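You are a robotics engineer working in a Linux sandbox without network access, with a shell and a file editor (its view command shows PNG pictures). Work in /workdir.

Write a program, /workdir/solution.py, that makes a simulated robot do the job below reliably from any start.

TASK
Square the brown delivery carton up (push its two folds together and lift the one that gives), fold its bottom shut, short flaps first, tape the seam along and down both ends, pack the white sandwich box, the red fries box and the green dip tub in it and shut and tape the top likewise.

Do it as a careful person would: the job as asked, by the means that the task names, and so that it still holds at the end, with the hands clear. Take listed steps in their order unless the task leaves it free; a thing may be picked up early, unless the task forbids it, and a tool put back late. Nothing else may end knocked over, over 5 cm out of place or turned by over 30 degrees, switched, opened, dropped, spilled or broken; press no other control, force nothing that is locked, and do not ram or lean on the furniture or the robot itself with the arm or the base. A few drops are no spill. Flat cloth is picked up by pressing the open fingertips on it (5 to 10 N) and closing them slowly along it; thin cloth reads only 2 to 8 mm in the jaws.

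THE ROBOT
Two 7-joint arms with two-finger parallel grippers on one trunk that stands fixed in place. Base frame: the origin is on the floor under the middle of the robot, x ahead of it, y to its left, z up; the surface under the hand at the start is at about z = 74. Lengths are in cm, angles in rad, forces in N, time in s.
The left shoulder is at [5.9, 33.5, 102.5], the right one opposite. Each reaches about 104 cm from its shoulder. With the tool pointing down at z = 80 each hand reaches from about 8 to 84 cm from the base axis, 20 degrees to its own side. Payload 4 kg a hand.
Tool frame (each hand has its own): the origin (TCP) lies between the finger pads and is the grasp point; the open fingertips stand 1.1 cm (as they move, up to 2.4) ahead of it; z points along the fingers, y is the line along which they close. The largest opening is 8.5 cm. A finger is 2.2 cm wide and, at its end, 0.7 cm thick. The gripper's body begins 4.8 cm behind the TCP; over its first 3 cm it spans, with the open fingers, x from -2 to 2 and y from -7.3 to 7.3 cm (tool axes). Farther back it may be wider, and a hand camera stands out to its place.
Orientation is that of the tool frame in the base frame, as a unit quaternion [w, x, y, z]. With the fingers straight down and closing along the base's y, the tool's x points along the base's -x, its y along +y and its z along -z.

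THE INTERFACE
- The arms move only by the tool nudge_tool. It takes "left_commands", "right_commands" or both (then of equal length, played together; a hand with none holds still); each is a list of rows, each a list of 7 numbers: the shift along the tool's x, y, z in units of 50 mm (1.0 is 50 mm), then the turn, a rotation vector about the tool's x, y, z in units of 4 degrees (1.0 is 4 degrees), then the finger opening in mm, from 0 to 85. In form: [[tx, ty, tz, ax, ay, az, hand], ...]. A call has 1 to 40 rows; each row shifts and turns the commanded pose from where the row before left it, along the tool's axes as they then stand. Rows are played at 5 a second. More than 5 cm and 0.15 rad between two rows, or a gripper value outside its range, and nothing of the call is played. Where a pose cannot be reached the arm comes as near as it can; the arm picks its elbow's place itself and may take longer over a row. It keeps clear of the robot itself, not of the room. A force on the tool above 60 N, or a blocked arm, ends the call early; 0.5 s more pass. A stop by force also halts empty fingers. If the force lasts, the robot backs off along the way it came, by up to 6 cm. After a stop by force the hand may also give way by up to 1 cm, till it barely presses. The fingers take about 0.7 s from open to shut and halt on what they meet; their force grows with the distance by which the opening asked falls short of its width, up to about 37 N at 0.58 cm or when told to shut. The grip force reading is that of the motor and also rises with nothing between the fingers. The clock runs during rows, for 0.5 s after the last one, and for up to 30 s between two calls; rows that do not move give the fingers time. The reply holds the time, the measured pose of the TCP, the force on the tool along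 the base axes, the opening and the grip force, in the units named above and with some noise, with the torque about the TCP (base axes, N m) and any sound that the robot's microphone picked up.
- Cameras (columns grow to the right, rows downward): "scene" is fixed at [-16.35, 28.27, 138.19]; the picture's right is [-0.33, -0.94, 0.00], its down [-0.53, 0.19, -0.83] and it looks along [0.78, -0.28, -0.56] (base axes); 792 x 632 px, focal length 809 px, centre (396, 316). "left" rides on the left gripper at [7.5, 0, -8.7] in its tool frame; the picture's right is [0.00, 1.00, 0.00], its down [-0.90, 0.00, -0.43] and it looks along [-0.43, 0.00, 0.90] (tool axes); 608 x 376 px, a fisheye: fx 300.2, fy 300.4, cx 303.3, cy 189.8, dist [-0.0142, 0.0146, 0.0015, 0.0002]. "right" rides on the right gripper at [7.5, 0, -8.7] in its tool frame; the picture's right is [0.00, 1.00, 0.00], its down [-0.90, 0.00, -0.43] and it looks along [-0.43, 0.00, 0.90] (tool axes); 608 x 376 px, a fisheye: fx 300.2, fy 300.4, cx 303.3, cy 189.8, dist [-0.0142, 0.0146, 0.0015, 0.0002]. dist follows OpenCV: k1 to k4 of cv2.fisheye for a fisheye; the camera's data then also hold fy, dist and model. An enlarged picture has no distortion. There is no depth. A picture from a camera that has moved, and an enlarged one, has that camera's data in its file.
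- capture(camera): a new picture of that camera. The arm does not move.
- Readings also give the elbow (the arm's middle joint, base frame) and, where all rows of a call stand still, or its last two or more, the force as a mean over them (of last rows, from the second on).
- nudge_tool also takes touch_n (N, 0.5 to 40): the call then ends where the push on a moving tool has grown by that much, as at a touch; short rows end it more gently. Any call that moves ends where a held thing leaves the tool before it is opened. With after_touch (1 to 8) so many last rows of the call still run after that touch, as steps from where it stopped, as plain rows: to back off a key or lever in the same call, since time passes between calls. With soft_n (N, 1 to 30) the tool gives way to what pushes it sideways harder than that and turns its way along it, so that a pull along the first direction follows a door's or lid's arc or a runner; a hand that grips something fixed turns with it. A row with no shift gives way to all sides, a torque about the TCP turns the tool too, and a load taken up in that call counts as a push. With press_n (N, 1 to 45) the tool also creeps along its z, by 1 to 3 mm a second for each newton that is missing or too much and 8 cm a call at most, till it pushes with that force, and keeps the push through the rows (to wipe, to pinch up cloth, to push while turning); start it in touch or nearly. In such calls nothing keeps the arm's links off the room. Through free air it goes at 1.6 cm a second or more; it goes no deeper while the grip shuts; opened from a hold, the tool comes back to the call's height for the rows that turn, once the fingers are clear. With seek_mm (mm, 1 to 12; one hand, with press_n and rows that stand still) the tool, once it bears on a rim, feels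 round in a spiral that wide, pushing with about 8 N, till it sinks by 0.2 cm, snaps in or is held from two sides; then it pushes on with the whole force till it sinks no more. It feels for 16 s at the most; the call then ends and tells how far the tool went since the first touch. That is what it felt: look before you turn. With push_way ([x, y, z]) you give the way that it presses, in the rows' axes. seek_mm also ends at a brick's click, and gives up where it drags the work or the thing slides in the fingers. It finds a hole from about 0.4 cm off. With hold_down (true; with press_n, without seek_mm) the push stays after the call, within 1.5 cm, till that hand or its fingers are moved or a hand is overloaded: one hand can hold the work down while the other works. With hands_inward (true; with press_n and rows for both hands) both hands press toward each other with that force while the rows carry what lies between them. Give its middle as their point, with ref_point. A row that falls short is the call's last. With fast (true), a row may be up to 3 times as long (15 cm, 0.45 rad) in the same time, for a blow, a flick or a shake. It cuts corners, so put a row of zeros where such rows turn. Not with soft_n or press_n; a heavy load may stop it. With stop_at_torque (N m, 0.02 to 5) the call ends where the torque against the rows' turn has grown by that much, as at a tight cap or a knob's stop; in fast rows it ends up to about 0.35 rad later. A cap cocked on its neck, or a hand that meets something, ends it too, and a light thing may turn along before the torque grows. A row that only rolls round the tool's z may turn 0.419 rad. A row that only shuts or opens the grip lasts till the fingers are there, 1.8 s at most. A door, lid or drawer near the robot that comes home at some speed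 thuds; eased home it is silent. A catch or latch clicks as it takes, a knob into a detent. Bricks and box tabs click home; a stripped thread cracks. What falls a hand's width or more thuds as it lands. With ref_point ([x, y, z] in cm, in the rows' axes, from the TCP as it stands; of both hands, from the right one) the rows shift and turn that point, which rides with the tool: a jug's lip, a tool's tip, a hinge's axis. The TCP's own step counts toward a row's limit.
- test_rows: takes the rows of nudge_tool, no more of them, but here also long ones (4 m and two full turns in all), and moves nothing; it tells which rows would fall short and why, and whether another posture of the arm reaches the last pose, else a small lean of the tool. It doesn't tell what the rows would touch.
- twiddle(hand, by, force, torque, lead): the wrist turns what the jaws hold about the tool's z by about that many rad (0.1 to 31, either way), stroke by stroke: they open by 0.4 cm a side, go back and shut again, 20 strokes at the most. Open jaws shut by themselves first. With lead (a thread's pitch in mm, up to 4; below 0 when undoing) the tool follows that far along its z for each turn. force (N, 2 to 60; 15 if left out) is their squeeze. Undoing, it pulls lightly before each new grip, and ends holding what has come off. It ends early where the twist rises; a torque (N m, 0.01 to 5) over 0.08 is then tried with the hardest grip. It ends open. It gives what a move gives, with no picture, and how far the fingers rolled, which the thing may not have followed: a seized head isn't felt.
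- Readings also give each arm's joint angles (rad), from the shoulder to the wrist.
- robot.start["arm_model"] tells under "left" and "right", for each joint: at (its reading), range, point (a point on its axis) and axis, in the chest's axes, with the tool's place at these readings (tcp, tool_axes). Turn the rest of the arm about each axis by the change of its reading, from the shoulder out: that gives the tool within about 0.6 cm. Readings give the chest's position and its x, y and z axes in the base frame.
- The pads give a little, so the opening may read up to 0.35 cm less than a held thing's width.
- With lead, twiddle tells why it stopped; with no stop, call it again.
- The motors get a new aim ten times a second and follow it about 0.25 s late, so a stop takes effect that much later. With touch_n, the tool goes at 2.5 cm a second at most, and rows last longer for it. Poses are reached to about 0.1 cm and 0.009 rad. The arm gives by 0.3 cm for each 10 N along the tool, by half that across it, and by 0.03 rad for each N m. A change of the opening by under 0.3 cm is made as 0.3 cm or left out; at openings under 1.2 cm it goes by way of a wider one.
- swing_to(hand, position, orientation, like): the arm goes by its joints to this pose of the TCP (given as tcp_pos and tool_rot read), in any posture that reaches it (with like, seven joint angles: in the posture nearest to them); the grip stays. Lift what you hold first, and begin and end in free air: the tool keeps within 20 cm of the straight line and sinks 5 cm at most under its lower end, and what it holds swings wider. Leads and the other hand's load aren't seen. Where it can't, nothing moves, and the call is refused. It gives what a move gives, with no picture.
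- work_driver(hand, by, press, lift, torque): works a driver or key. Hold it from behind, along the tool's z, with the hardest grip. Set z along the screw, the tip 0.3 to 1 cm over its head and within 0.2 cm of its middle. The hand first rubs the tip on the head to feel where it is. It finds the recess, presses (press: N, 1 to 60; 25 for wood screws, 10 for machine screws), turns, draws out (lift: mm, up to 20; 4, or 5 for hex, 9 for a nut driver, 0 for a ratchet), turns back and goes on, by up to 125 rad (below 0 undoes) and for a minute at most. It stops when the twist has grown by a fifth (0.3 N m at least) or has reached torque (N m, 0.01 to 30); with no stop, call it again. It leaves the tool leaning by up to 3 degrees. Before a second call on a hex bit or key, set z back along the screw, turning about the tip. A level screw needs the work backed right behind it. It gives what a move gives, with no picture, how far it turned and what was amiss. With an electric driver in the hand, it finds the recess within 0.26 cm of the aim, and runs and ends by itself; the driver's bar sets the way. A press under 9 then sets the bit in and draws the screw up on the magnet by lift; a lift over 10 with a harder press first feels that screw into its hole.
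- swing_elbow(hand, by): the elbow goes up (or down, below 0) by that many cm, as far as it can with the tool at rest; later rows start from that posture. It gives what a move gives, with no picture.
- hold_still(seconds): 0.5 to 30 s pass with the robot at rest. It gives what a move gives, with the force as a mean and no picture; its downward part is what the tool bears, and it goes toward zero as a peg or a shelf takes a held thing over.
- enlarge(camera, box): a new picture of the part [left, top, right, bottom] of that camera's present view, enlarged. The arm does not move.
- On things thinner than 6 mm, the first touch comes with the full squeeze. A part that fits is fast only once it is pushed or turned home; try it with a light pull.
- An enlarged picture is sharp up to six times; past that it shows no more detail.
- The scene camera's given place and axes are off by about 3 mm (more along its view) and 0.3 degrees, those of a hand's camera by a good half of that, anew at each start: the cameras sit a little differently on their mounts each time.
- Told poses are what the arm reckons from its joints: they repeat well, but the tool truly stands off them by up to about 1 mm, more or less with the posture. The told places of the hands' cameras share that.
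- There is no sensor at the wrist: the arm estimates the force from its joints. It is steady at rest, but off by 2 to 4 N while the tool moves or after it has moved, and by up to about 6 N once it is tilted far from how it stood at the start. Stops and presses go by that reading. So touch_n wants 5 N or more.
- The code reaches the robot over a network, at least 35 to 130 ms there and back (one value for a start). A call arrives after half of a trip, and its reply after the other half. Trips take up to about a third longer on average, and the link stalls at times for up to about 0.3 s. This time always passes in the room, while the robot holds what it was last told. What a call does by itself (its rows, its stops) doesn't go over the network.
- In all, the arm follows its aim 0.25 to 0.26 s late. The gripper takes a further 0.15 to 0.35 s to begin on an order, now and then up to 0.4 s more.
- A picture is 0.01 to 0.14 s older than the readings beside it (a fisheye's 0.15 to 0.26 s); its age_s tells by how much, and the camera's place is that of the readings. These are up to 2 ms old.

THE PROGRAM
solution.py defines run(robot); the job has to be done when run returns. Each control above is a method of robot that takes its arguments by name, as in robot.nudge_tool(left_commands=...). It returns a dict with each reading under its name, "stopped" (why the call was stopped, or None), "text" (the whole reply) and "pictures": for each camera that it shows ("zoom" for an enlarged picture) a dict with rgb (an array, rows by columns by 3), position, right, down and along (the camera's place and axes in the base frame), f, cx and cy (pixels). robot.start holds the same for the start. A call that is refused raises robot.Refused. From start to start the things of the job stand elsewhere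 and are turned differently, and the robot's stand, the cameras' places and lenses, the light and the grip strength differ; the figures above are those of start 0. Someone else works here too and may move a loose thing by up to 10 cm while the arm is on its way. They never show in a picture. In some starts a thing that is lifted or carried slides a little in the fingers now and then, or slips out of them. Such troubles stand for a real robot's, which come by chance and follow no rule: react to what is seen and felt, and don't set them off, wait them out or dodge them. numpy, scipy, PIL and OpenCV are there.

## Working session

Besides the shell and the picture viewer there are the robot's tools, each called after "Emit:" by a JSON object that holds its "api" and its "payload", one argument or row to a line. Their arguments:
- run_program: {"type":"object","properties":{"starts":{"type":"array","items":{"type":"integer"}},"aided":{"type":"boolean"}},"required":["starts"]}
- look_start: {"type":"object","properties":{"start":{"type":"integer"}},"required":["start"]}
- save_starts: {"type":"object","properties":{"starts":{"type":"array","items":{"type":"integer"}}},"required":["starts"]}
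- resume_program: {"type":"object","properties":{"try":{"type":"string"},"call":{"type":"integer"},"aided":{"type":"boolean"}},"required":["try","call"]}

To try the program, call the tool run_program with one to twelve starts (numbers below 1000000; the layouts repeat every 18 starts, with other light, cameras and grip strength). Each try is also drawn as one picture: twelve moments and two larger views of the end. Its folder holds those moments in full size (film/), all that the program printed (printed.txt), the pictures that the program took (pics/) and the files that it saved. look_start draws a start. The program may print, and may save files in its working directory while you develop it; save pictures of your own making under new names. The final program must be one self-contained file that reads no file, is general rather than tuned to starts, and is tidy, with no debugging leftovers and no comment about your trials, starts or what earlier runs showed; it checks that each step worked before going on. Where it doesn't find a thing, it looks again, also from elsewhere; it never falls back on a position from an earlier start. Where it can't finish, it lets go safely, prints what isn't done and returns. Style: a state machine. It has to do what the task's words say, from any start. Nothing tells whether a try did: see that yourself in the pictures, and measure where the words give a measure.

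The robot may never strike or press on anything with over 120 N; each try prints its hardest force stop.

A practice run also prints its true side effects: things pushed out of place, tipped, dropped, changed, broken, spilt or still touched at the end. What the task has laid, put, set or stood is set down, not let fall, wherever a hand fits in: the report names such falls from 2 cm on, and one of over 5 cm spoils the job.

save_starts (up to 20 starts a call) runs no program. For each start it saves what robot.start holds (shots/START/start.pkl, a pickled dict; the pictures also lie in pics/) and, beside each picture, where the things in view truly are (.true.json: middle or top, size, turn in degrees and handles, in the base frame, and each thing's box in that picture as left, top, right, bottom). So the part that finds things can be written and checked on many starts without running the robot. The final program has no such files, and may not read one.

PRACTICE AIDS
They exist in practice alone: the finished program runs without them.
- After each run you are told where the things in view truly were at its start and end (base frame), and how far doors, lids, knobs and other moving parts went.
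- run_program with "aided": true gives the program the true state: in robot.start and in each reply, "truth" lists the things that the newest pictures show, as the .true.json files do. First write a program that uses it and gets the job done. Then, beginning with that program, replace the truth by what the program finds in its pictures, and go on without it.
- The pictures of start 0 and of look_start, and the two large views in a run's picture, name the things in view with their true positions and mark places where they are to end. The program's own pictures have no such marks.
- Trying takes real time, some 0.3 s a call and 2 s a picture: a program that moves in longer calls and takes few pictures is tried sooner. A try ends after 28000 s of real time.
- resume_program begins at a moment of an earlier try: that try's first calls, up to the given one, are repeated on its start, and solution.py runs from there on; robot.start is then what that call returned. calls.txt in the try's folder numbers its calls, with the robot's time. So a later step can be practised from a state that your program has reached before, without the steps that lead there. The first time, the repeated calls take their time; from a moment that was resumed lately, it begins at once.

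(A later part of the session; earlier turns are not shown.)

```bash
cd /workdir && wc -l src/* && cat src/10_geometry*
```

```text
  161 src/10_geometry.py
  297 src/20_arms.py
  294 src/30_eyes.py
  243 src/40_poses.py
  502 src/50_job.py
 1497 total
"""Square a flat carton, tape its bottom, turn it over, pack it and tape its top.

Lengths are in cm, angles in degrees, finger openings in mm. The carton's own axes are x along its
length (to the robot's right), y away from the robot and z up from the table.
"""
import re
from collections import Counter, namedtuple
from itertools import product

import cv2
import numpy as np
from scipy.spatial.transform import Rotation

X, Y, Z = np.eye(3)
HANDS = ('left', 'right')
SIDE = {'left': -1, 'right': 1}
SHOULDER = {'left': np.array([5.9, 33.5, 102.5]), 'right': np.array([5.9, -33.5, 102.5])}
TABLE = 74.0
WRIST = 31.0                    # from the TCP back to the wrist's centre
FOLDED, REACH = 27.0, 70.0      # least and most from the shoulder to the wrist's centre
LADEN = 66.0                    # the most at which the arm lifts the tape gun

HALF_LENGTH, HALF_WIDTH = 12.4, 8.9     # the carton, outside
HALF_WALL, FLAP = 5.05, 8.5
MIDDLE = (8.9, 13.6, 8.9, 5.3)  # height of the walls' middle after 0 to 3 quarter turns
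LYING, BOTTOM_UP, ON_ITS_SIDE, UPRIGHT = range(4)
FLOOR = 0.8                     # of the carton, inside
BOARD = 1.2                     # thickness of the board under the food
FLAT = 2                        # angle between the walls of the flat carton

CARTON, GUN, SANDWICH, FRIES, TUB = 'carton', 'tape gun', 'sandwich box', 'fries box', 'dip tub'
SIZE = {SANDWICH: (13.5, 5.6, 4.3), FRIES: (10.5, 5.4, 4.0), TUB: (5.2, 5.2, 3.8)}
STOWAGE = {SANDWICH: (-4.0, -4.0), FRIES: (3.8, 2.0), TUB: (8.3, 8.3)}    # x when lowered and when let go

# The tape gun as it lies: origin at the roll's middle, x from the handle to the nose, z up.
GUN_HEIGHT, HANDLE = 3.0, 2.2
GUN_GRIP = np.array([-9.3, -2.8, 0.0])
ROLLER = np.array([10.5, -6.0, 0.0])
TAIL = 5.2                      # how far the roller goes down the carton's ends


# The carton's quarter turns, the angle between its walls, and how far its upper flaps are folded in.
Shape = namedtuple('Shape', 'turns shear short near far', defaults=[90, 0, 0, 0])


class Trouble(Exception):
    """A step did not work."""


class Slip(Trouble):
    """A thing has left the fingers."""

    def __init__(self, thing, place):
        super().__init__(f'the {thing} slipped out of the fingers')
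        self.thing, self.place = thing, place


class OutOfReach(Trouble):
    """An arm fell short of its way."""


# ---------------------------------------------------------------------------------------- geometry

def vec(x, y, z):
    return np.array([x, y, z], float)


def unit(v):
    return v / np.linalg.norm(v)


def cos_sin(angle):
    return np.cos(np.radians(angle)), np.sin(np.radians(angle))


def heading(v):
    return np.degrees(np.arctan2(v[1], v[0]))


def wrap(angle, period=360):
    return (angle + period / 2) % period - period / 2


def rot(axis, angle):
    return Rotation.from_rotvec(unit(axis) * np.radians(angle)).as_matrix()


def turn_between(first, second):
    """Rotation vector (rad), in the axes of the first orientation, that leads to the second."""
    return Rotation.from_matrix(first.T @ second).as_rotvec()


def aimed(along, camera):
    """Tool axes with the fingers along one direction and the camera toward another."""
    z = unit(along)
    x = unit(camera - (camera @ z) * z)
    return np.column_stack([x, np.cross(z, x), z])


def excess(value):
    return np.maximum(value, 0)


def outside(points, half_x, half_y):
    """Distance of points, given in a rectangle's axes, from its outline; below 0 inside."""
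    dx, dy = np.abs(points[..., 0]) - half_x, np.abs(points[..., 1]) - half_y
    return np.hypot(excess(dx), excess(dy)) + np.minimum(np.maximum(dx, dy), 0)


class Pose(namedtuple('Pose', 'p R grip', defaults=[None])):
    """A place and axes, with the finger opening if they are a tool's."""

    @staticmethod
    def on_table(x, y, yaw, height=0.0):
        return Pose(vec(x, y, TABLE + height), rot(Z, yaw))

    @property
    def yaw(self):
        return heading(self.R[:, 0])

    @property
    def wrist(self):
        return self.p - WRIST * self.R[:, 2]

    def __matmul__(self, other):
        return Pose(self.point(other.p), self.R @ other.R, other.grip)

    def inverse(self):
        return Pose(-self.R.T @ self.p, self.R.T)

    def point(self, local):
        return self.p + np.asarray(local) @ self.R.T

    def local(self, point):
        return (point - self.p) @ self.R

    def moved(self, shift):
        return self._replace(p=self.p + shift)

    def opened(self, grip):
        return self._replace(grip=grip)

    def toward(self, other, share):
        turn = Rotation.from_rotvec(share * turn_between(self.R, other.R)).as_matrix()
        return Pose(self.p + share * (other.p - self.p), self.R @ turn, other.grip)

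    def gap(self, other):
        """Distance and angle to another pose."""
        return np.linalg.norm(other.p - self.p), np.degrees(np.linalg.norm(turn_between(self.R, other.R)))


def stretch(hand, pose):
    return np.linalg.norm(pose.wrist - SHOULDER[hand])


def within_reach(hand, pose, reach=REACH - 3):
    """The pose, drawn level toward the shoulder or away from it as far as the arm needs."""
    arm = pose.wrist - SHOULDER[hand]
    level = np.hypot(arm[0], arm[1])
    least, most = np.sqrt(np.maximum(np.array([FOLDED, reach]) ** 2 - arm[2] ** 2, [100, 900]))
    return pose.moved((np.clip(level, least, most) / level - 1) * vec(arm[0], arm[1], 0))
```

```bash
cd /workdir && cat src/20_arms*
```

```text
# -------------------------------------------------------------------------------------------- arms

def chain(*links):
    """Rows of centre and radius of the balls that cover rods, each given by its ends and its radius."""
    return np.array([[*centre, radius] for a, b, radius in links
                     for centre in np.linspace(a, b, 2 + int(1.3 * np.linalg.norm(b - a) / radius))])


def placed(balls, pose):
    return np.column_stack([pose.point(balls[:, :3]), balls[:, 3]])


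def hand_balls(width):
    """The hand up to the wrist, in the tool's axes."""
    links = [(-WRIST * Z, -12 * Z, 5.0), (vec(-3, 0, -10), vec(8, 0, -10), 3.0), (vec(5.5, -3, -16), vec(5.5, 3, -16), 3.2)]
    for side in (-1, 1):
        pad, knuckle = vec(0, side * (width / 2 + 0.6), -2), vec(0, side * (4.2 + 0.175 * width), -6)
        links += [(pad + 3.4 * Z, pad, 1.5), (pad - Z, knuckle, 2.2), (knuckle, -9 * Z, 2.6), (pad - Z, -8 * Z, 2.0)]
    return chain(*links)


def thing_balls(name):
    """A thing that is carried, in its own axes."""
    if name == GUN:
        return chain((vec(-18, -2.8, 0), vec(-6, -2.8, 0), 2.5), (0 * X, 0.1 * X, 7.0), (vec(6, -3, 0), ROLLER, 4.0))
    length, width, height = SIZE[name]
    end = vec(max(length / 2 - 2, 0.1), 0, 0)
    return chain((height / 2 * Z - end, height / 2 * Z + end, 4.0))


class Linkage:
    """The joints of one arm, after the model that the robot gives. It takes many postures at once."""

    def __init__(self, start, hand):
        model = {key: np.array(value, float) for key, value in start['arm_model'][hand].items()}
        chest = Pose(np.array(start['chest position'], float), np.array(start['chest axes'], float).T)
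        self.hand, self.rest, self.ends = hand, model['at'], model['range'][:, 1] - 0.02
        self.points, self.axes = chest.point(model['point']), model['axis'] @ chest.R.T
        self.tool = chest @ Pose(model['tcp'], Rotation.from_matrix(model['tool_axes'].T).as_matrix())

    def forward(self, joints):
        """The tool's places and axes, and a point on and the way of each joint's axis."""
        place, frame, points, axes = np.zeros((len(joints), 3)), np.tile(np.eye(3), (len(joints), 1, 1)), [], []
        for point, axis, angles in zip(self.points, self.axes, (joints - self.rest).T):
            points.append(place + frame @ point)
            axes.append(frame @ axis)
            frame = frame @ Rotation.from_rotvec(np.outer(angles, axis)).as_matrix()
            place = points[-1] - frame @ point
        return place + frame @ self.tool.p, frame @ self.tool.R, np.stack(points, 1), np.stack(axes, 1)

    def poses(self, joints):
        return [Pose(*pair) for pair in zip(*self.forward(joints)[:2])]

    def approach(self, joints, goal, rounds):
        """The nearest postures that reach the goal, and by how much they miss it."""
        for _ in range(rounds):
            place, frame, points, axes = self.forward(joints)
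            miss = np.hstack([(goal.p - place) / 30, Rotation.from_matrix(goal.R @ frame.swapaxes(1, 2)).as_rotvec()])
            rates = np.dstack([np.cross(axes, place[:, None] - points) / 30, axes])
            step = (rates @ np.linalg.solve(rates.swapaxes(1, 2) @ rates + 0.002 * np.eye(6), miss[..., None]))[..., 0]
            joints = np.clip(joints + step / np.maximum(2.5 * np.abs(step).max(1, keepdims=True), 1), -self.ends, self.ends)
        return joints, np.linalg.norm(miss, axis=1)

    def strain(self, joints, way):
        """How badly the postures suit a way: joints near their ends, a straight wrist, an elbow turned in."""
        worst = np.zeros(len(joints))
        for goal in way:
            joints, miss = self.approach(joints, goal, 3)
            tight = excess(np.array([0.6, 0.3, 0.6, 0.1, 0.7, 0.3, 0.6]) - self.ends + np.abs(joints)).sum(1)
            elbow = excess(joints[:, 2] - 0.2) + excess(-1.3 - joints[:, 2]) + 2 * excess(joints[:, 1] - 1.3)
            straight = excess(0.35 - np.abs(joints[:, 5]))
            worst = np.maximum(worst, 60 * excess(miss - 0.005) + 4 * tight + 0.8 * elbow + 5 * straight)
        return worst

    def best_posture(self, now, way):
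        """The posture at the start of a way that suits it best, and its strain."""
        bearing = SIDE[self.hand] * np.radians(heading(way[0].wrist - SHOULDER[self.hand]))
        seeds = [[bearing + 0.6 * elbow, 0.7, elbow, 1.6, roll, bend, spin] for elbow, roll, bend, spin in
                 product((-1.2, -0.6, 0, 0.6, 1.2), (-1, 1), (-0.9, 0.9), (-2, 0, 2))]
        joints, miss = self.approach(np.array([now, *seeds]), way[0], 25)
        joints = joints[(miss < miss.min() + 0.004)]
        strain = self.strain(joints, way) + 10 * excess(-joints[:, 3])
        best = np.argmin(strain + 0.06 * np.abs(joints - now).max(1))
        return joints[best], strain[best]

    def legs(self, start, end):
        """Postures that cut a swing into pieces in which the tool goes fairly straight."""
        places = self.forward(np.linspace(start, end, 9))[0]
        bow = np.linalg.norm(places - np.linspace(places[0], places[-1], 9), axis=1).max()
        if bow < 14 and places[:, 2].min() > places[[0, -1], 2].min() - 3:
            return [end]
        return self.legs(start, (start + end) / 2) + self.legs((start + end) / 2, end)


def in_steps(starts, ways, step, turn):
    """The hands' ways as rows of poses, the same number for each hand."""
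    rows, last = [], starts
    for index in range(max(map(len, ways.values()))):
        goals = {hand: way[min(index, len(way) - 1)] for hand, way in ways.items()}
        goals = {hand: goal.opened(last[hand].grip) if goal.grip is None else goal for hand, goal in goals.items()}
        need = max(max(np.array(last[hand].gap(goal)) / (step, turn)) for hand, goal in goals.items())
        count = max(1, int(np.ceil(need - 1e-6)))
        rows += [{hand: last[hand].toward(goal, k / count) for hand, goal in goals.items()} for k in range(1, count + 1)]
        last = goals
    return rows


def listed(way):
    return [way] if isinstance(way, Pose) else list(way)


class Arms:
    """Moves the hands through absolute poses and keeps the newest readings."""

    def __init__(self, robot, clearance):
        self.robot, self.clearance = robot, clearance
        self.reading = robot.start
        self.linkage = {hand: Linkage(robot.start, hand) for hand in HANDS}
        self.aim = {hand: self.pose(hand).opened(min(85.0, 10 * self.width(hand))) for hand in HANDS}
        self.carrying = dict.fromkeys(HANDS)
        self.held = dict.fromkeys(HANDS)    # the tool, in the axes of the thing that it carries
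        self.heard = ''

    def pose(self, hand):
        w, x, y, z = self.reading[hand + '_tool_rot']
        return Pose(np.array(self.reading[hand + '_tcp_pos'], float), Rotation.from_quat([x, y, z, w]).as_matrix())

    def joints(self, hand):
        return np.array(self.reading[hand + '_joint angles'], float)

    def force(self, hand):
        return np.array(self.reading[hand + '_ft_force'], float)

    def width(self, hand):
        return self.reading[hand + '_width']

    def lag(self, hand):
        """How far a load keeps the tool from its aim."""
        return self.pose(hand).p - self.aim[hand].p

    def spread(self, box):
        """How far the carton keeps the hands apart."""
        return (self.lag('right') - self.lag('left')) @ box.R[:, 0]

    def squeeze(self, box):
        """The mean force with which the hands push the carton's ends together."""
        return (self.force('right') - self.force('left')) @ box.R[:, 0] / 2

    def balls(self, hand):
        """Rows of centre and radius of balls that cover an arm."""
        tool, elbow = self.pose(hand), np.array(self.reading[hand + '_elbow'])
        return np.vstack([chain((SHOULDER[hand], elbow, 6.5), (elbow, tool.wrist, 6.0)), placed(hand_balls(self.width(hand)), tool)])

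    def load(self, hand):
        """The same for what a hand carries, in the tool's axes."""
        return placed(thing_balls(self.carrying[hand]), self.held[hand].inverse()) if self.carrying[hand] else np.zeros((0, 4))

    def settle(self, *hands):
        """Take the measured poses for the aims."""
        for hand in hands:
            self.aim[hand] = self.pose(hand).opened(self.aim[hand].grip)

    def wait(self, seconds):
        self.reading = self.robot.hold_still(seconds=seconds)

    def move(self, step=3.0, turn=8.0, hold=0, **ways):
        """Lead hands through a pose or a list of poses each."""
        rows = in_steps(self.aim, {hand: listed(way) for hand, way in ways.items()}, step, turn)
        rows += rows[-1:] * hold
        self.heard = ''
        while rows:
            if any(self.aim[hand].gap(goal)[0] > 4.9 or self.aim[hand].gap(goal)[1] > 8.5 for hand, goal in rows[0].items()):
                rows[:1] = in_steps(self.aim, {hand: [goal] for hand, goal in rows[0].items()}, step, turn)
            played, stop = self._play(rows[:40])
            if stop and 'left the tool' not in stop:
                raise Trouble(f'an arm was stopped: {stop}')
            self._check_loads(stop)
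            for hand, goal in rows[played - 1].items():
                distance, angle = self.aim[hand].gap(goal)
                if not stop and (distance > 1.5 or angle > 6):
                    raise OutOfReach(f'the {hand} arm does not get there')
            rows = rows[played:]

    def shift(self, step=3.0, **shifts):
        self.move(step=step, **{hand: self.aim[hand].moved(shift) for hand, shift in shifts.items()})

    def set_fingers(self, hand, opening):
        self.move(hold=3, **{hand: self.aim[hand].opened(opening)})

    def travel(self, **ways):
        """Go through free air to the first pose of each way, into a posture that suits the rest of it."""
        arcs, swings = {}, {}
        for hand, way in ways.items():
            way, linkage, now = listed(way), self.linkage[hand], self.joints(hand)
            arc = self._arc(hand, way[0])
            strain = linkage.strain(now[None], self._dense(hand, self.aim[hand], arc + way[1:]))[0]
            posture, least = linkage.best_posture(now, self._dense(hand, way[0], way)) if strain > 0.5 else (None, 0)
            if strain < least + 0.7:
                arcs[hand] = arc
            else:
                swings[hand] = posture
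        try:
            if arcs:
                self.move(step=4.0, hold=2, **arcs)
        except OutOfReach:
            for hand in arcs:
                way = listed(ways[hand])
                swings[hand] = self.linkage[hand].best_posture(self.joints(hand), self._dense(hand, way[0], way))[0]
        for hand, posture in swings.items():
            self._swing(hand, posture, listed(ways[hand])[0])
        self.settle(*ways)

    @staticmethod
    def _dense(hand, start, way):
        return [row[hand] for row in in_steps({hand: start}, {hand: way}, 5.0, 12.0)]

    def _risk(self, hand, poses):
        """How near a hand and its load come to the things and to the other arm at these poses."""
        own, other = np.vstack([hand_balls(self.width(hand)), self.load(hand)]), HANDS[hand == 'left']
        balls = np.vstack([placed(own, pose) for pose in poses])
        others = np.vstack([self.balls(other), placed(self.load(other), self.pose(other))])
        apart = (np.linalg.norm(balls[:, None, :3] - others[:, :3], axis=2) - others[:, 3]).min(1)
        room = np.minimum(self.clearance(balls[:, :3]), apart) - balls[:, 3]
        return np.mean(excess(2.5 - room.reshape(len(poses), -1).min(1)) ** 2)

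    def _arc(self, hand, goal):
        """The way to the goal, bowed up or toward the shoulder as far as the things in between need."""
        start, shares = self.aim[hand], np.linspace(0, 1, 13)[1:]
        inward = unit((SHOULDER[hand] - (start.p + goal.p) / 2) * vec(1, 1, 0))
        bows = [(up, back) for up, back in product((0, 4, 9, 16), (0, 6, 14)) if up + back < 2 * max(start.gap(goal))] or [(0, 0)]

        def arc(up, back):
            way = [start.toward(goal, share).moved(min(1, 4 * share, 4 - 4 * share) * (up * Z + back * inward)) for share in shares]
            return [within_reach(hand, pose, REACH - 1) for pose in way[:-1]] + [goal]

        return arc(*min(bows, key=lambda bow: self._risk(hand, arc(*bow)) + 0.01 * sum(bow)))

    def _swing(self, hand, posture, goal):
        """Go by the joints, with the arm raised or turned aside as far as the things in between need."""
        linkage, now = self.linkage[hand], self.joints(hand)

        def corners(aside, up):
            detour = np.array([aside, -up, 0, 0, 0, 0, 0])
            return [now, now + detour + 0.1 * (posture - now), posture + detour - 0.1 * (posture - now), posture]

        def risk(detour):
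            path = np.vstack([np.linspace(a, b, 12) for a, b in zip(corners(*detour), corners(*detour)[1:])])
            return self._risk(hand, linkage.poses(path)) + 0.3 * np.abs(detour).sum() + 9 * excess(np.abs(path) - linkage.ends - 0.02).max()

        detour = min(product((0, -0.25, 0.25, -0.5), (0, 0.15, 0.3, 0.5)), key=risk)
        stations = corners(*detour) if any(detour) else [now, posture]
        legs = [leg for a, b in zip(stations, stations[1:]) for leg in linkage.legs(a, b)]
        for joints, tool in zip(legs, linkage.poses(np.array(legs))[:-1] + [goal]):
            self._leg(hand, joints, tool)
        self.move(hold=2, **{hand: self.aim[hand].opened(goal.grip)})

    def _leg(self, hand, joints, tool):
        """One swing, in halves if the robot finds no way."""
        x, y, z, w = Rotation.from_matrix(tool.R).as_quat()
        try:
            self.reading = self.robot.swing_to(hand=hand, position=tool.p.tolist(), orientation=[w, x, y, z], like=joints.tolist())
        except self.robot.Refused:
            middle = (self.joints(hand) + joints) / 2
            if np.abs(middle - joints).max() < 0.1:
                raise
            self._leg(hand, middle, self.linkage[hand].poses(middle[None])[0])
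            self._leg(hand, joints, tool)
            return
        self.settle(hand)
        self._check_loads(self.reading['stopped'])
        if self.pose(hand).gap(tool)[0] > 1.5:
            raise OutOfReach(f'the {hand} arm does not get there')

    def _check_loads(self, stop):
        for hand, thing in self.carrying.items():
            if thing and (self.width(hand) < 1.0 or stop and 'left the tool' in stop and hand in stop):
                self.carrying[hand] = None
                raise Slip(thing, self.pose(hand) @ self.held[hand].inverse())

    def _play(self, rows):
        """One call. Tells how many rows were played, and why it was stopped."""
        order = {}
        for hand in rows[0]:
            commands = order[hand + '_commands'] = []
            for last, pose in zip([self.aim[hand]] + [row[hand] for row in rows], (row[hand] for row in rows)):
                turn = turn_between(last.R, pose.R) / np.radians(4)
                commands.append([*map(float, (*last.local(pose.p) / 5, *turn, pose.grip))])
        self.reading = self.robot.nudge_tool(**order)
        text, stop = self.reading['text'], self.reading['stopped']
        self.heard += ' '.join(line for line in text.splitlines() if line.startswith('heard'))
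        short = dict(re.findall(r'(left|right) hand out of reach.*?row (\d+)', text))
        played = min(map(int, [*short.values(), *re.findall(r'row (\d+)', stop or '')[:1], len(rows)]))
        self.aim.update(rows[played - 1])
        self.settle(*short)
        if stop:
            self.settle(*(HANDS if 'measured one' in stop else rows[0]))
        return played, stop
```

```bash
cd /workdir && cat src/30_eyes*
```

```text
# ------------------------------------------------------------------------------ models of the things
# A model maps a colour to the convex solids that show it; a solid is an array of points on its edges.

def prism(outline, depth, cuts=3):
    """The solid that a polygon sweeps along a vector."""
    ring = np.concatenate([np.linspace(a, b, cuts, endpoint=False) for a, b in zip(outline, np.roll(outline, -1, 0))])
    return np.concatenate([ring, ring + depth])


def block(length, width, low, high, middle=(0, 0)):
    corners = [vec(middle[0] + i * length / 2, middle[1] + j * width / 2, low) for i, j in ((1, 1), (-1, 1), (-1, -1), (1, -1))]
    return prism(np.array(corners), (high - low) * Z)


def drum(*rims):
    """A round solid from pairs of radius and height."""
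    return np.array([vec(r * c, r * s, z) for r, z in rims for c, s in map(cos_sin, range(0, 360, 15))])


def carton_model(shape):
    c, s = cos_sin(shape.shear)
    top = vec(17 * c, 0, 0.4 + 17 * s)
    folds = [vec(-12.2, 0, -8.7), vec(12.2, 0, -8.7), vec(12.2, 0, -8.7) + top, vec(-12.2, 0, -8.7) + top]
    near, far = (shape.near, shape.far) if shape.turns == BOTTOM_UP else (shape.far, shape.near)
    upper = (near, shape.short, far, shape.short)
    ends = {-1: upper if shape.turns <= BOTTOM_UP else (90,) * 4, 1: upper if shape.turns == UPRIGHT else (0,) * 4}
    panels = []
    for index, (a, b) in enumerate(zip(folds, folds[1:] + folds[:1])):
        along = unit(b - a)
        inward = np.cross(along, Y)
        rim = HALF_WALL * Y
        panels.append(prism(np.array([a - rim, b - rim, b + rim, a + rim]) - 0.2 * inward, 0.4 * inward, 6))
        for end, angles in ends.items():
            c, s = cos_sin(angles[index])
            reach, normal = FLAP * (c * end * Y + s * inward), c * inward - s * end * Y
            p, q = a + end * rim + 0.5 * along, b + end * rim - 0.5 * along
            panels.append(prism(np.array([p, q, q + reach, p + reach]) - 0.2 * normal, 0.4 * normal, 6))
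    stance = Pose(MIDDLE[shape.turns] * Z, rot(X, -90 * shape.turns))
    return {'brown': [stance.point(panel) for panel in panels]}


MODELS = {GUN: {'red': [block(13, 2.2, -1.4, 1.4, (-12.5, -2.8))], 'hub': [drum((3.6, 2.5))],
                'warm': [drum((5.4, -2.4), (5.4, 2.4))]},
          SANDWICH: {'print': [np.vstack([block(12.8, 5.0, 4.3, 4.3), block(9, 5.4, 2.4, 2.6)])]},
          FRIES: {'red': [block(10.5, 5.4, 0, 4.0)]},
          TUB: {'green': [drum((2.1, 0), (2.6, 3.4), (2.6, 3.8))]}}


# ------------------------------------------------------------------------------------------ seeing

def square(size):
    return np.ones((size, size), np.uint8)


def filled(mask, gap=3):
    """The convex hulls of a mask's patches, taken across small gaps."""
    mask = cv2.morphologyEx(mask.astype(np.uint8), cv2.MORPH_CLOSE, square(gap))
    for outline in cv2.findContours(mask, cv2.RETR_EXTERNAL, cv2.CHAIN_APPROX_SIMPLE)[0]:
        cv2.fillConvexPoly(mask, cv2.convexHull(outline), 1)
    return mask > 0


def colour_maps(rgb, scale):
    """For each of the things' colours a map, 1 where it shows and -1 where not; scale is in pixels a cm."""
    image = cv2.GaussianBlur(rgb.astype(np.float32), (0, 0), 0.8)
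    high, low = image.max(2), image.min(2)
    grey = (high - low < 0.24 * high) & (high > 70) & (high < 245)
    cast = np.median(image[grey] / image[grey].mean(1, keepdims=True), 0) if grey.sum() > 2000 else np.ones(3)
    burnt = np.clip((image - 240) / 12, 0, 1).max(2, keepdims=True)
    r, g, b = np.moveaxis(np.log((image + 6) / (cast + burnt * (1 - cast))), 2, 0)
    redness, yellowness = r - g, g - b
    brown = (yellowness > np.where(g > np.log(252), 0.07, 0.17)) & (redness > -0.04) & (redness < 1.1 * yellowness + 0.05)
    red = (redness > 0.3) & (redness > 2 * yellowness)
    green = (redness < -0.15) & (yellowness > 0.12)
    pinkness = (redness - 0.8 * excess(yellowness)).astype(np.float32)
    paper = cv2.dilate(low, square(7)) > 0.5 * np.percentile(low, 85)
    paper &= cv2.dilate(cv2.morphologyEx(filled(red).astype(np.uint8), cv2.MORPH_OPEN, square(int(2 * scale))), square(9)) == 0
    ink = cv2.morphologyEx(excess(pinkness), cv2.MORPH_TOPHAT, square(9)) * paper * high
    strokes = (ink > 5) & (cv2.blur(ink, (int(scale),) * 2) > 1.8)
    masks = {'brown': brown, 'warm': brown | red, 'red': filled(red), 'hub': filled(red), 'green': filled(green),
             'print': filled(strokes, int(1.3 * scale) | 1)}
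    return {colour: mask.astype(np.float32) * 2 - 1 for colour, mask in masks.items()}


class View:
    """A picture without lens distortion, and for each colour a map: 1 seen, -1 not there, 0 hidden."""

    def __init__(self, picture, arms):
        axes = np.column_stack([picture['right'], picture['down'], picture['along']])
        self.camera = Pose(np.array(picture['position'], float), axes)
        self.rgb, self.f = np.ascontiguousarray(picture['rgb']), picture['f']
        self.centre, self.weight = np.array([picture['cx'], picture['cy']]) - 0.5, 0.4
        masks = colour_maps(self.rgb, np.clip(0.8 * self.f * max(-axes[2, 2], 0.6) / max(self.camera.p[2] - TABLE - 5, 1), 5, 16))
        if picture.get('model') == 'fisheye':
            lens = np.array([[self.f, 0, self.centre[0]], [0, picture['fy'], self.centre[1]], [0, 0, 1]])
            self.f, self.centre, self.weight = 260, np.array([400.0, 240.0]), 1.0
            plain = np.array([[260, 0, 400], [0, 260, 240], [0, 0, 1.0]])
            maps = cv2.fisheye.initUndistortRectifyMap(lens, np.array(picture['dist'], float), np.eye(3), plain, (800, 480), cv2.CV_32FC1)
            self.rgb = cv2.remap(self.rgb, *maps, cv2.INTER_LINEAR)
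            masks = {colour: cv2.remap(mask, *maps, cv2.INTER_LINEAR) for colour, mask in masks.items()}
        self.size = self.rgb.shape[:2]
        self.robot = self._balls(np.vstack([arms.balls(hand) for hand in HANDS]))
        held = self._balls(np.vstack([placed(arms.load(hand), arms.pose(hand)) for hand in HANDS]))
        self.maps = {colour: np.where(held | self.robot & (mask < 0), 0, mask) for colour, mask in masks.items()}

    def project(self, points):
        """Pixels and depths."""
        local = self.camera.local(points)
        return self.centre + self.f * local[..., :2] / np.maximum(local[..., 2:], 0.1), local[..., 2]

    def sample(self, image, points):
        pixels = self.project(points)[0].astype(np.float32)
        return cv2.remap(image, pixels.reshape(-1, *pixels.shape[-2:]), None, cv2.INTER_LINEAR).reshape(pixels.shape[:-1])

    def outline(self, solids, pose):
        mask = np.zeros(self.size, np.uint8)
        for solid in solids:
            pixels, depth = self.project(pose.point(solid))
            if np.count_nonzero(depth > 1.5) > 2:
                cv2.fillConvexPoly(mask, cv2.convexHull((16 * pixels[depth > 1.5]).astype(np.int32)), 1, shift=4)
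        return mask

    def score(self, model, pose):
        return self.weight * sum(cv2.sumElems(cv2.copyTo(self.maps[colour], self.outline(solids, pose)))[0]
                                 for colour, solids in model.items())

    def _balls(self, balls):
        mask = np.zeros(self.size, np.uint8)
        shell = np.array([unit(vec(*p)) for p in product((-1, 0, 1), repeat=3) if any(p)])
        for centre, radius in zip(balls[:, :3], balls[:, 3]):
            if self.camera.local(centre)[2] > 2 * radius or np.linalg.norm(centre - self.camera.p) > 16:
                mask |= self.outline([1.08 * radius * shell], Pose(centre, np.eye(3)))
        return mask > 0


def refine(views, model, pose, step=2.0, finest=0.06):
    """Slide and turn a model on the table till it covers the most of its colours."""
    def score(trial):
        return sum(view.score(model, trial) for view in views)

    radius = max(np.hypot(solid[:, 0], solid[:, 1]).max() for solids in model.values() for solid in solids)
    moves = sorted((m for m in product((-1, 0, 1), repeat=3) if 0 < np.abs(m).sum() < 3), key=lambda m: np.abs(m).sum())
    start, best = pose, score(pose)
    for _ in range(200):
        for x, y, turn in moves:
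            trial = pose @ Pose(vec(x, y, 0) * step, rot(Z, 80 * turn * step / radius))
            value = score(trial)
            if value > best and np.linalg.norm(trial.p - start.p) < 12:
                best, pose = value, trial
                break
        else:
            step /= 2
            if step < finest:
                break
    return pose, best


def agreement(views, model, pose):
    """Share of the model's outline that has its colours, share of the rim round it that has not, pixels seen."""
    totals = np.zeros((len(model), 4))
    for view, (index, (colour, solids)) in product(views, enumerate(model.items())):
        inner, evidence = view.outline(solids, pose), view.maps[colour]
        rim = cv2.dilate(inner, square(15)) > cv2.dilate(inner, square(7))
        totals[index] += [view.weight * np.count_nonzero(sign * evidence[part] > 0.1) for part in (inner > 0, rim) for sign in (1, -1)]
    hits, misses, spilt, clear = totals.T
    return (hits / (hits + misses + 1)).min(), clear[0] / (spilt[0] + clear[0] + 1), hits[0]


def search(views, model, middle, radius, yaws, spacing, keep=6):
    """The best few places on a grid round the middle, judged by points inside the model."""
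    span = np.arange(-radius, radius + 0.01, spacing)
    grid = middle + np.stack(np.meshgrid(span, span, [0.0]), -1)[:, :, 0]
    rng = np.random.default_rng(0)
    points = {colour: np.concatenate([rng.dirichlet(np.full(len(solid), 2 / len(solid)), 36 // len(solids) + 1) @ solid for solid in solids])
              for colour, solids in model.items()}
    colour, inner = next(iter(points.items()))
    near = np.max([view.sample(view.maps[colour], grid + inner[:, 2].mean() * Z) for view in views], 0)
    places = grid[cv2.dilate(near, square(5)) > 0][:30000]
    if not len(places):
        return []
    scores = np.array([sum(view.sample(view.maps[colour], places[:, None] + inner @ rot(Z, yaw).T).sum(1)
                           for view in views for colour, inner in points.items()) for yaw in yaws])
    found = []
    while len(found) < keep and np.isfinite(scores.max()):
        turn, index = np.unravel_index(scores.argmax(), scores.shape)
        found.append(Pose(places[index], rot(Z, yaws[turn])))
        scores[:, np.linalg.norm(places - places[index], axis=1) < 5] = -np.inf
    return found


def best_fit(views, model, starts):
    """The fit from any of the starting places that the pictures bear out best."""
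    def merit(pose):
        inner, rim, pixels = agreement(views, model, pose)
        return (inner + rim) * min(1, pixels / 150) + 0.03 * np.log(pixels + 1)

    pose = max((refine(views, model, start, 1.0, 0.3)[0] for start in starts), key=merit)
    return refine(views, model, pose, 0.4)[0]


class Eyes:
    """Finds the things in the three cameras' pictures."""

    def __init__(self, robot, arms):
        self.robot, self.arms = robot, arms
        self.views, self.taken = {}, None

    def look(self):
        """The views of the moment. A camera behind the tape gun shows nothing else."""
        if self.taken is not self.arms.reading:
            self.views, self.taken = {}, self.arms.reading
        cameras = [name for name in ('scene', *HANDS) if self.arms.carrying.get(name) != GUN]
        for name in cameras:
            if name not in self.views:
                self.views[name] = View(self.robot.capture(camera=name)['pictures'][name], self.arms)
        return [self.views[name] for name in cameras]

    def find(self, model, middle, radius, yaws, spacing, guess=None):
        """Where a model fits in all pictures or at least in one, or None; a guess that fits well saves the search."""
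        views = self.look()
        if guess:
            pose = best_fit(views, model, [guess])
            inner, rim, pixels = agreement(views, model, pose)
            if inner > 0.85 and rim > 0.8 and pixels > 1000:
                return pose
        starts = search(views, model, middle, radius, yaws, spacing) + [guess] * bool(guess)
        if starts:
            pose = best_fit(views, model, starts)
            for witnesses in (views, *([view] for view in views)):
                inner, rim, pixels = agreement(witnesses, model, pose)
                if inner > 0.68 and rim > 0.65 and pixels > 150:
                    return pose
        return None

    def survey(self):
        """All the things that are in view."""
        middle, found = vec(65, -10, TABLE), {}
        found[CARTON] = self.find(carton_model(Shape(LYING, FLAT)), middle, 45, np.arange(-150, 10, 10), 2.5)
        found[GUN] = self.find(MODELS[GUN], middle + GUN_HEIGHT * Z, 70, np.arange(-80, 120, 10), 1.2)
        found[FRIES] = self.find(MODELS[FRIES], middle + BOARD * Z, 70, np.arange(0, 180, 20), 1.2)
        if found[FRIES]:
            found[TUB] = self.find(MODELS[TUB], found[FRIES].p, 20, [0], 1.2)
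            found[SANDWICH] = self.find(MODELS[SANDWICH], found[FRIES].p, 16, np.arange(0, 180, 20), 1.2)
        return {name: pose for name, pose in found.items() if pose}

    def table_edge(self, flat):
        """The table's near edge, as a pose whose y leads onto the table."""
        views = self.look()
        brightness = [np.log(cv2.GaussianBlur(view.rgb.max(2).astype(np.float32), (0, 0), 1) + 8) for view in views]
        depths = np.arange(-32, -9, 0.25)
        strip = np.stack(np.meshgrid(np.arange(-40.0, 40), depths, [0.0]), -1)[:, :, 0]
        options = []
        for turn in range(-24, 25):
            frame, steps = flat @ Pose(0 * X, rot(Z, turn)), 0
            for view, image in zip(views, brightness):
                seen = np.abs(view.sample(view.maps['brown'], frame.point(strip))) > 0.99
                values = view.sample(image, frame.point(strip))
                steps = steps + (np.clip(values[6:] - values[:-6], -0.4, 0.6) * seen[6:] * seen[:-6]).sum(1)
            steps = np.convolve(steps, np.ones(5), 'same')
            options.append((steps.max(), frame @ Pose(depths[steps.argmax() + 3] * Y, np.eye(3))))
        return max(options, key=lambda option: option[0])[1]

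    def carton(self, guess, shape):
        return self.find(carton_model(shape), guess.p, 14, guess.yaw + np.arange(-30, 31, 10), 2.0, guess)

    def likeliest(self, box, shapes):
        views = self.look()
        fits = {shape: refine(views, carton_model(shape), box, 2.0, 0.1) for shape in shapes}
        shape = max(shapes, key=lambda shape: fits[shape][1])
        return shape, fits[shape][0]

    def taped(self, box, deck):
        """Whether a strip that is more orange than the card runs along the seam and down both ends."""
        stations = [(-HALF_LENGTH, -3), (-HALF_LENGTH, -1.5), *((x, 0) for x in range(-10, 11, 4)), (HALF_LENGTH, -1.5), (HALF_LENGTH, -3)]
        points = np.array([[vec(x, y, deck + z) for y in (-1.2, 1.2, -4.5, 4.5)] for x, z in stations])
        seen = np.zeros(len(stations), bool)
        for view, side in zip(self.look()[1:], (-1, 1)):
            image = np.log(cv2.GaussianBlur(view.rgb.astype(np.float32), (0, 0), 2) + 6)
            orange = view.sample(image[..., 0] - image[..., 2], box.point(points))
            facing = side * points[:, 0, 0] > -HALF_LENGTH
            seen |= facing & (orange[:, :2].mean(1) - orange[:, 2:].mean(1) > 0.1)
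        return seen.all()

    def gun(self, guess):
        return self.find(MODELS[GUN], guess.p, 20, np.arange(0, 360, 10), 1.0, guess)

    def food(self, name, guess):
        yaws = guess.yaw + np.arange(-90, 90, 15) if name != TUB else [guess.yaw]
        return self.find(MODELS[name], guess.p, 15, yaws, 1.0, guess)

    def inside(self, name, place, box):
        """Whether a piece of food that was let go at the place lies in the carton."""
        seen = self.food(name, place)
        return bool(seen) and outside(box.local(seen.p), HALF_LENGTH, HALF_WIDTH) < -1.5
```

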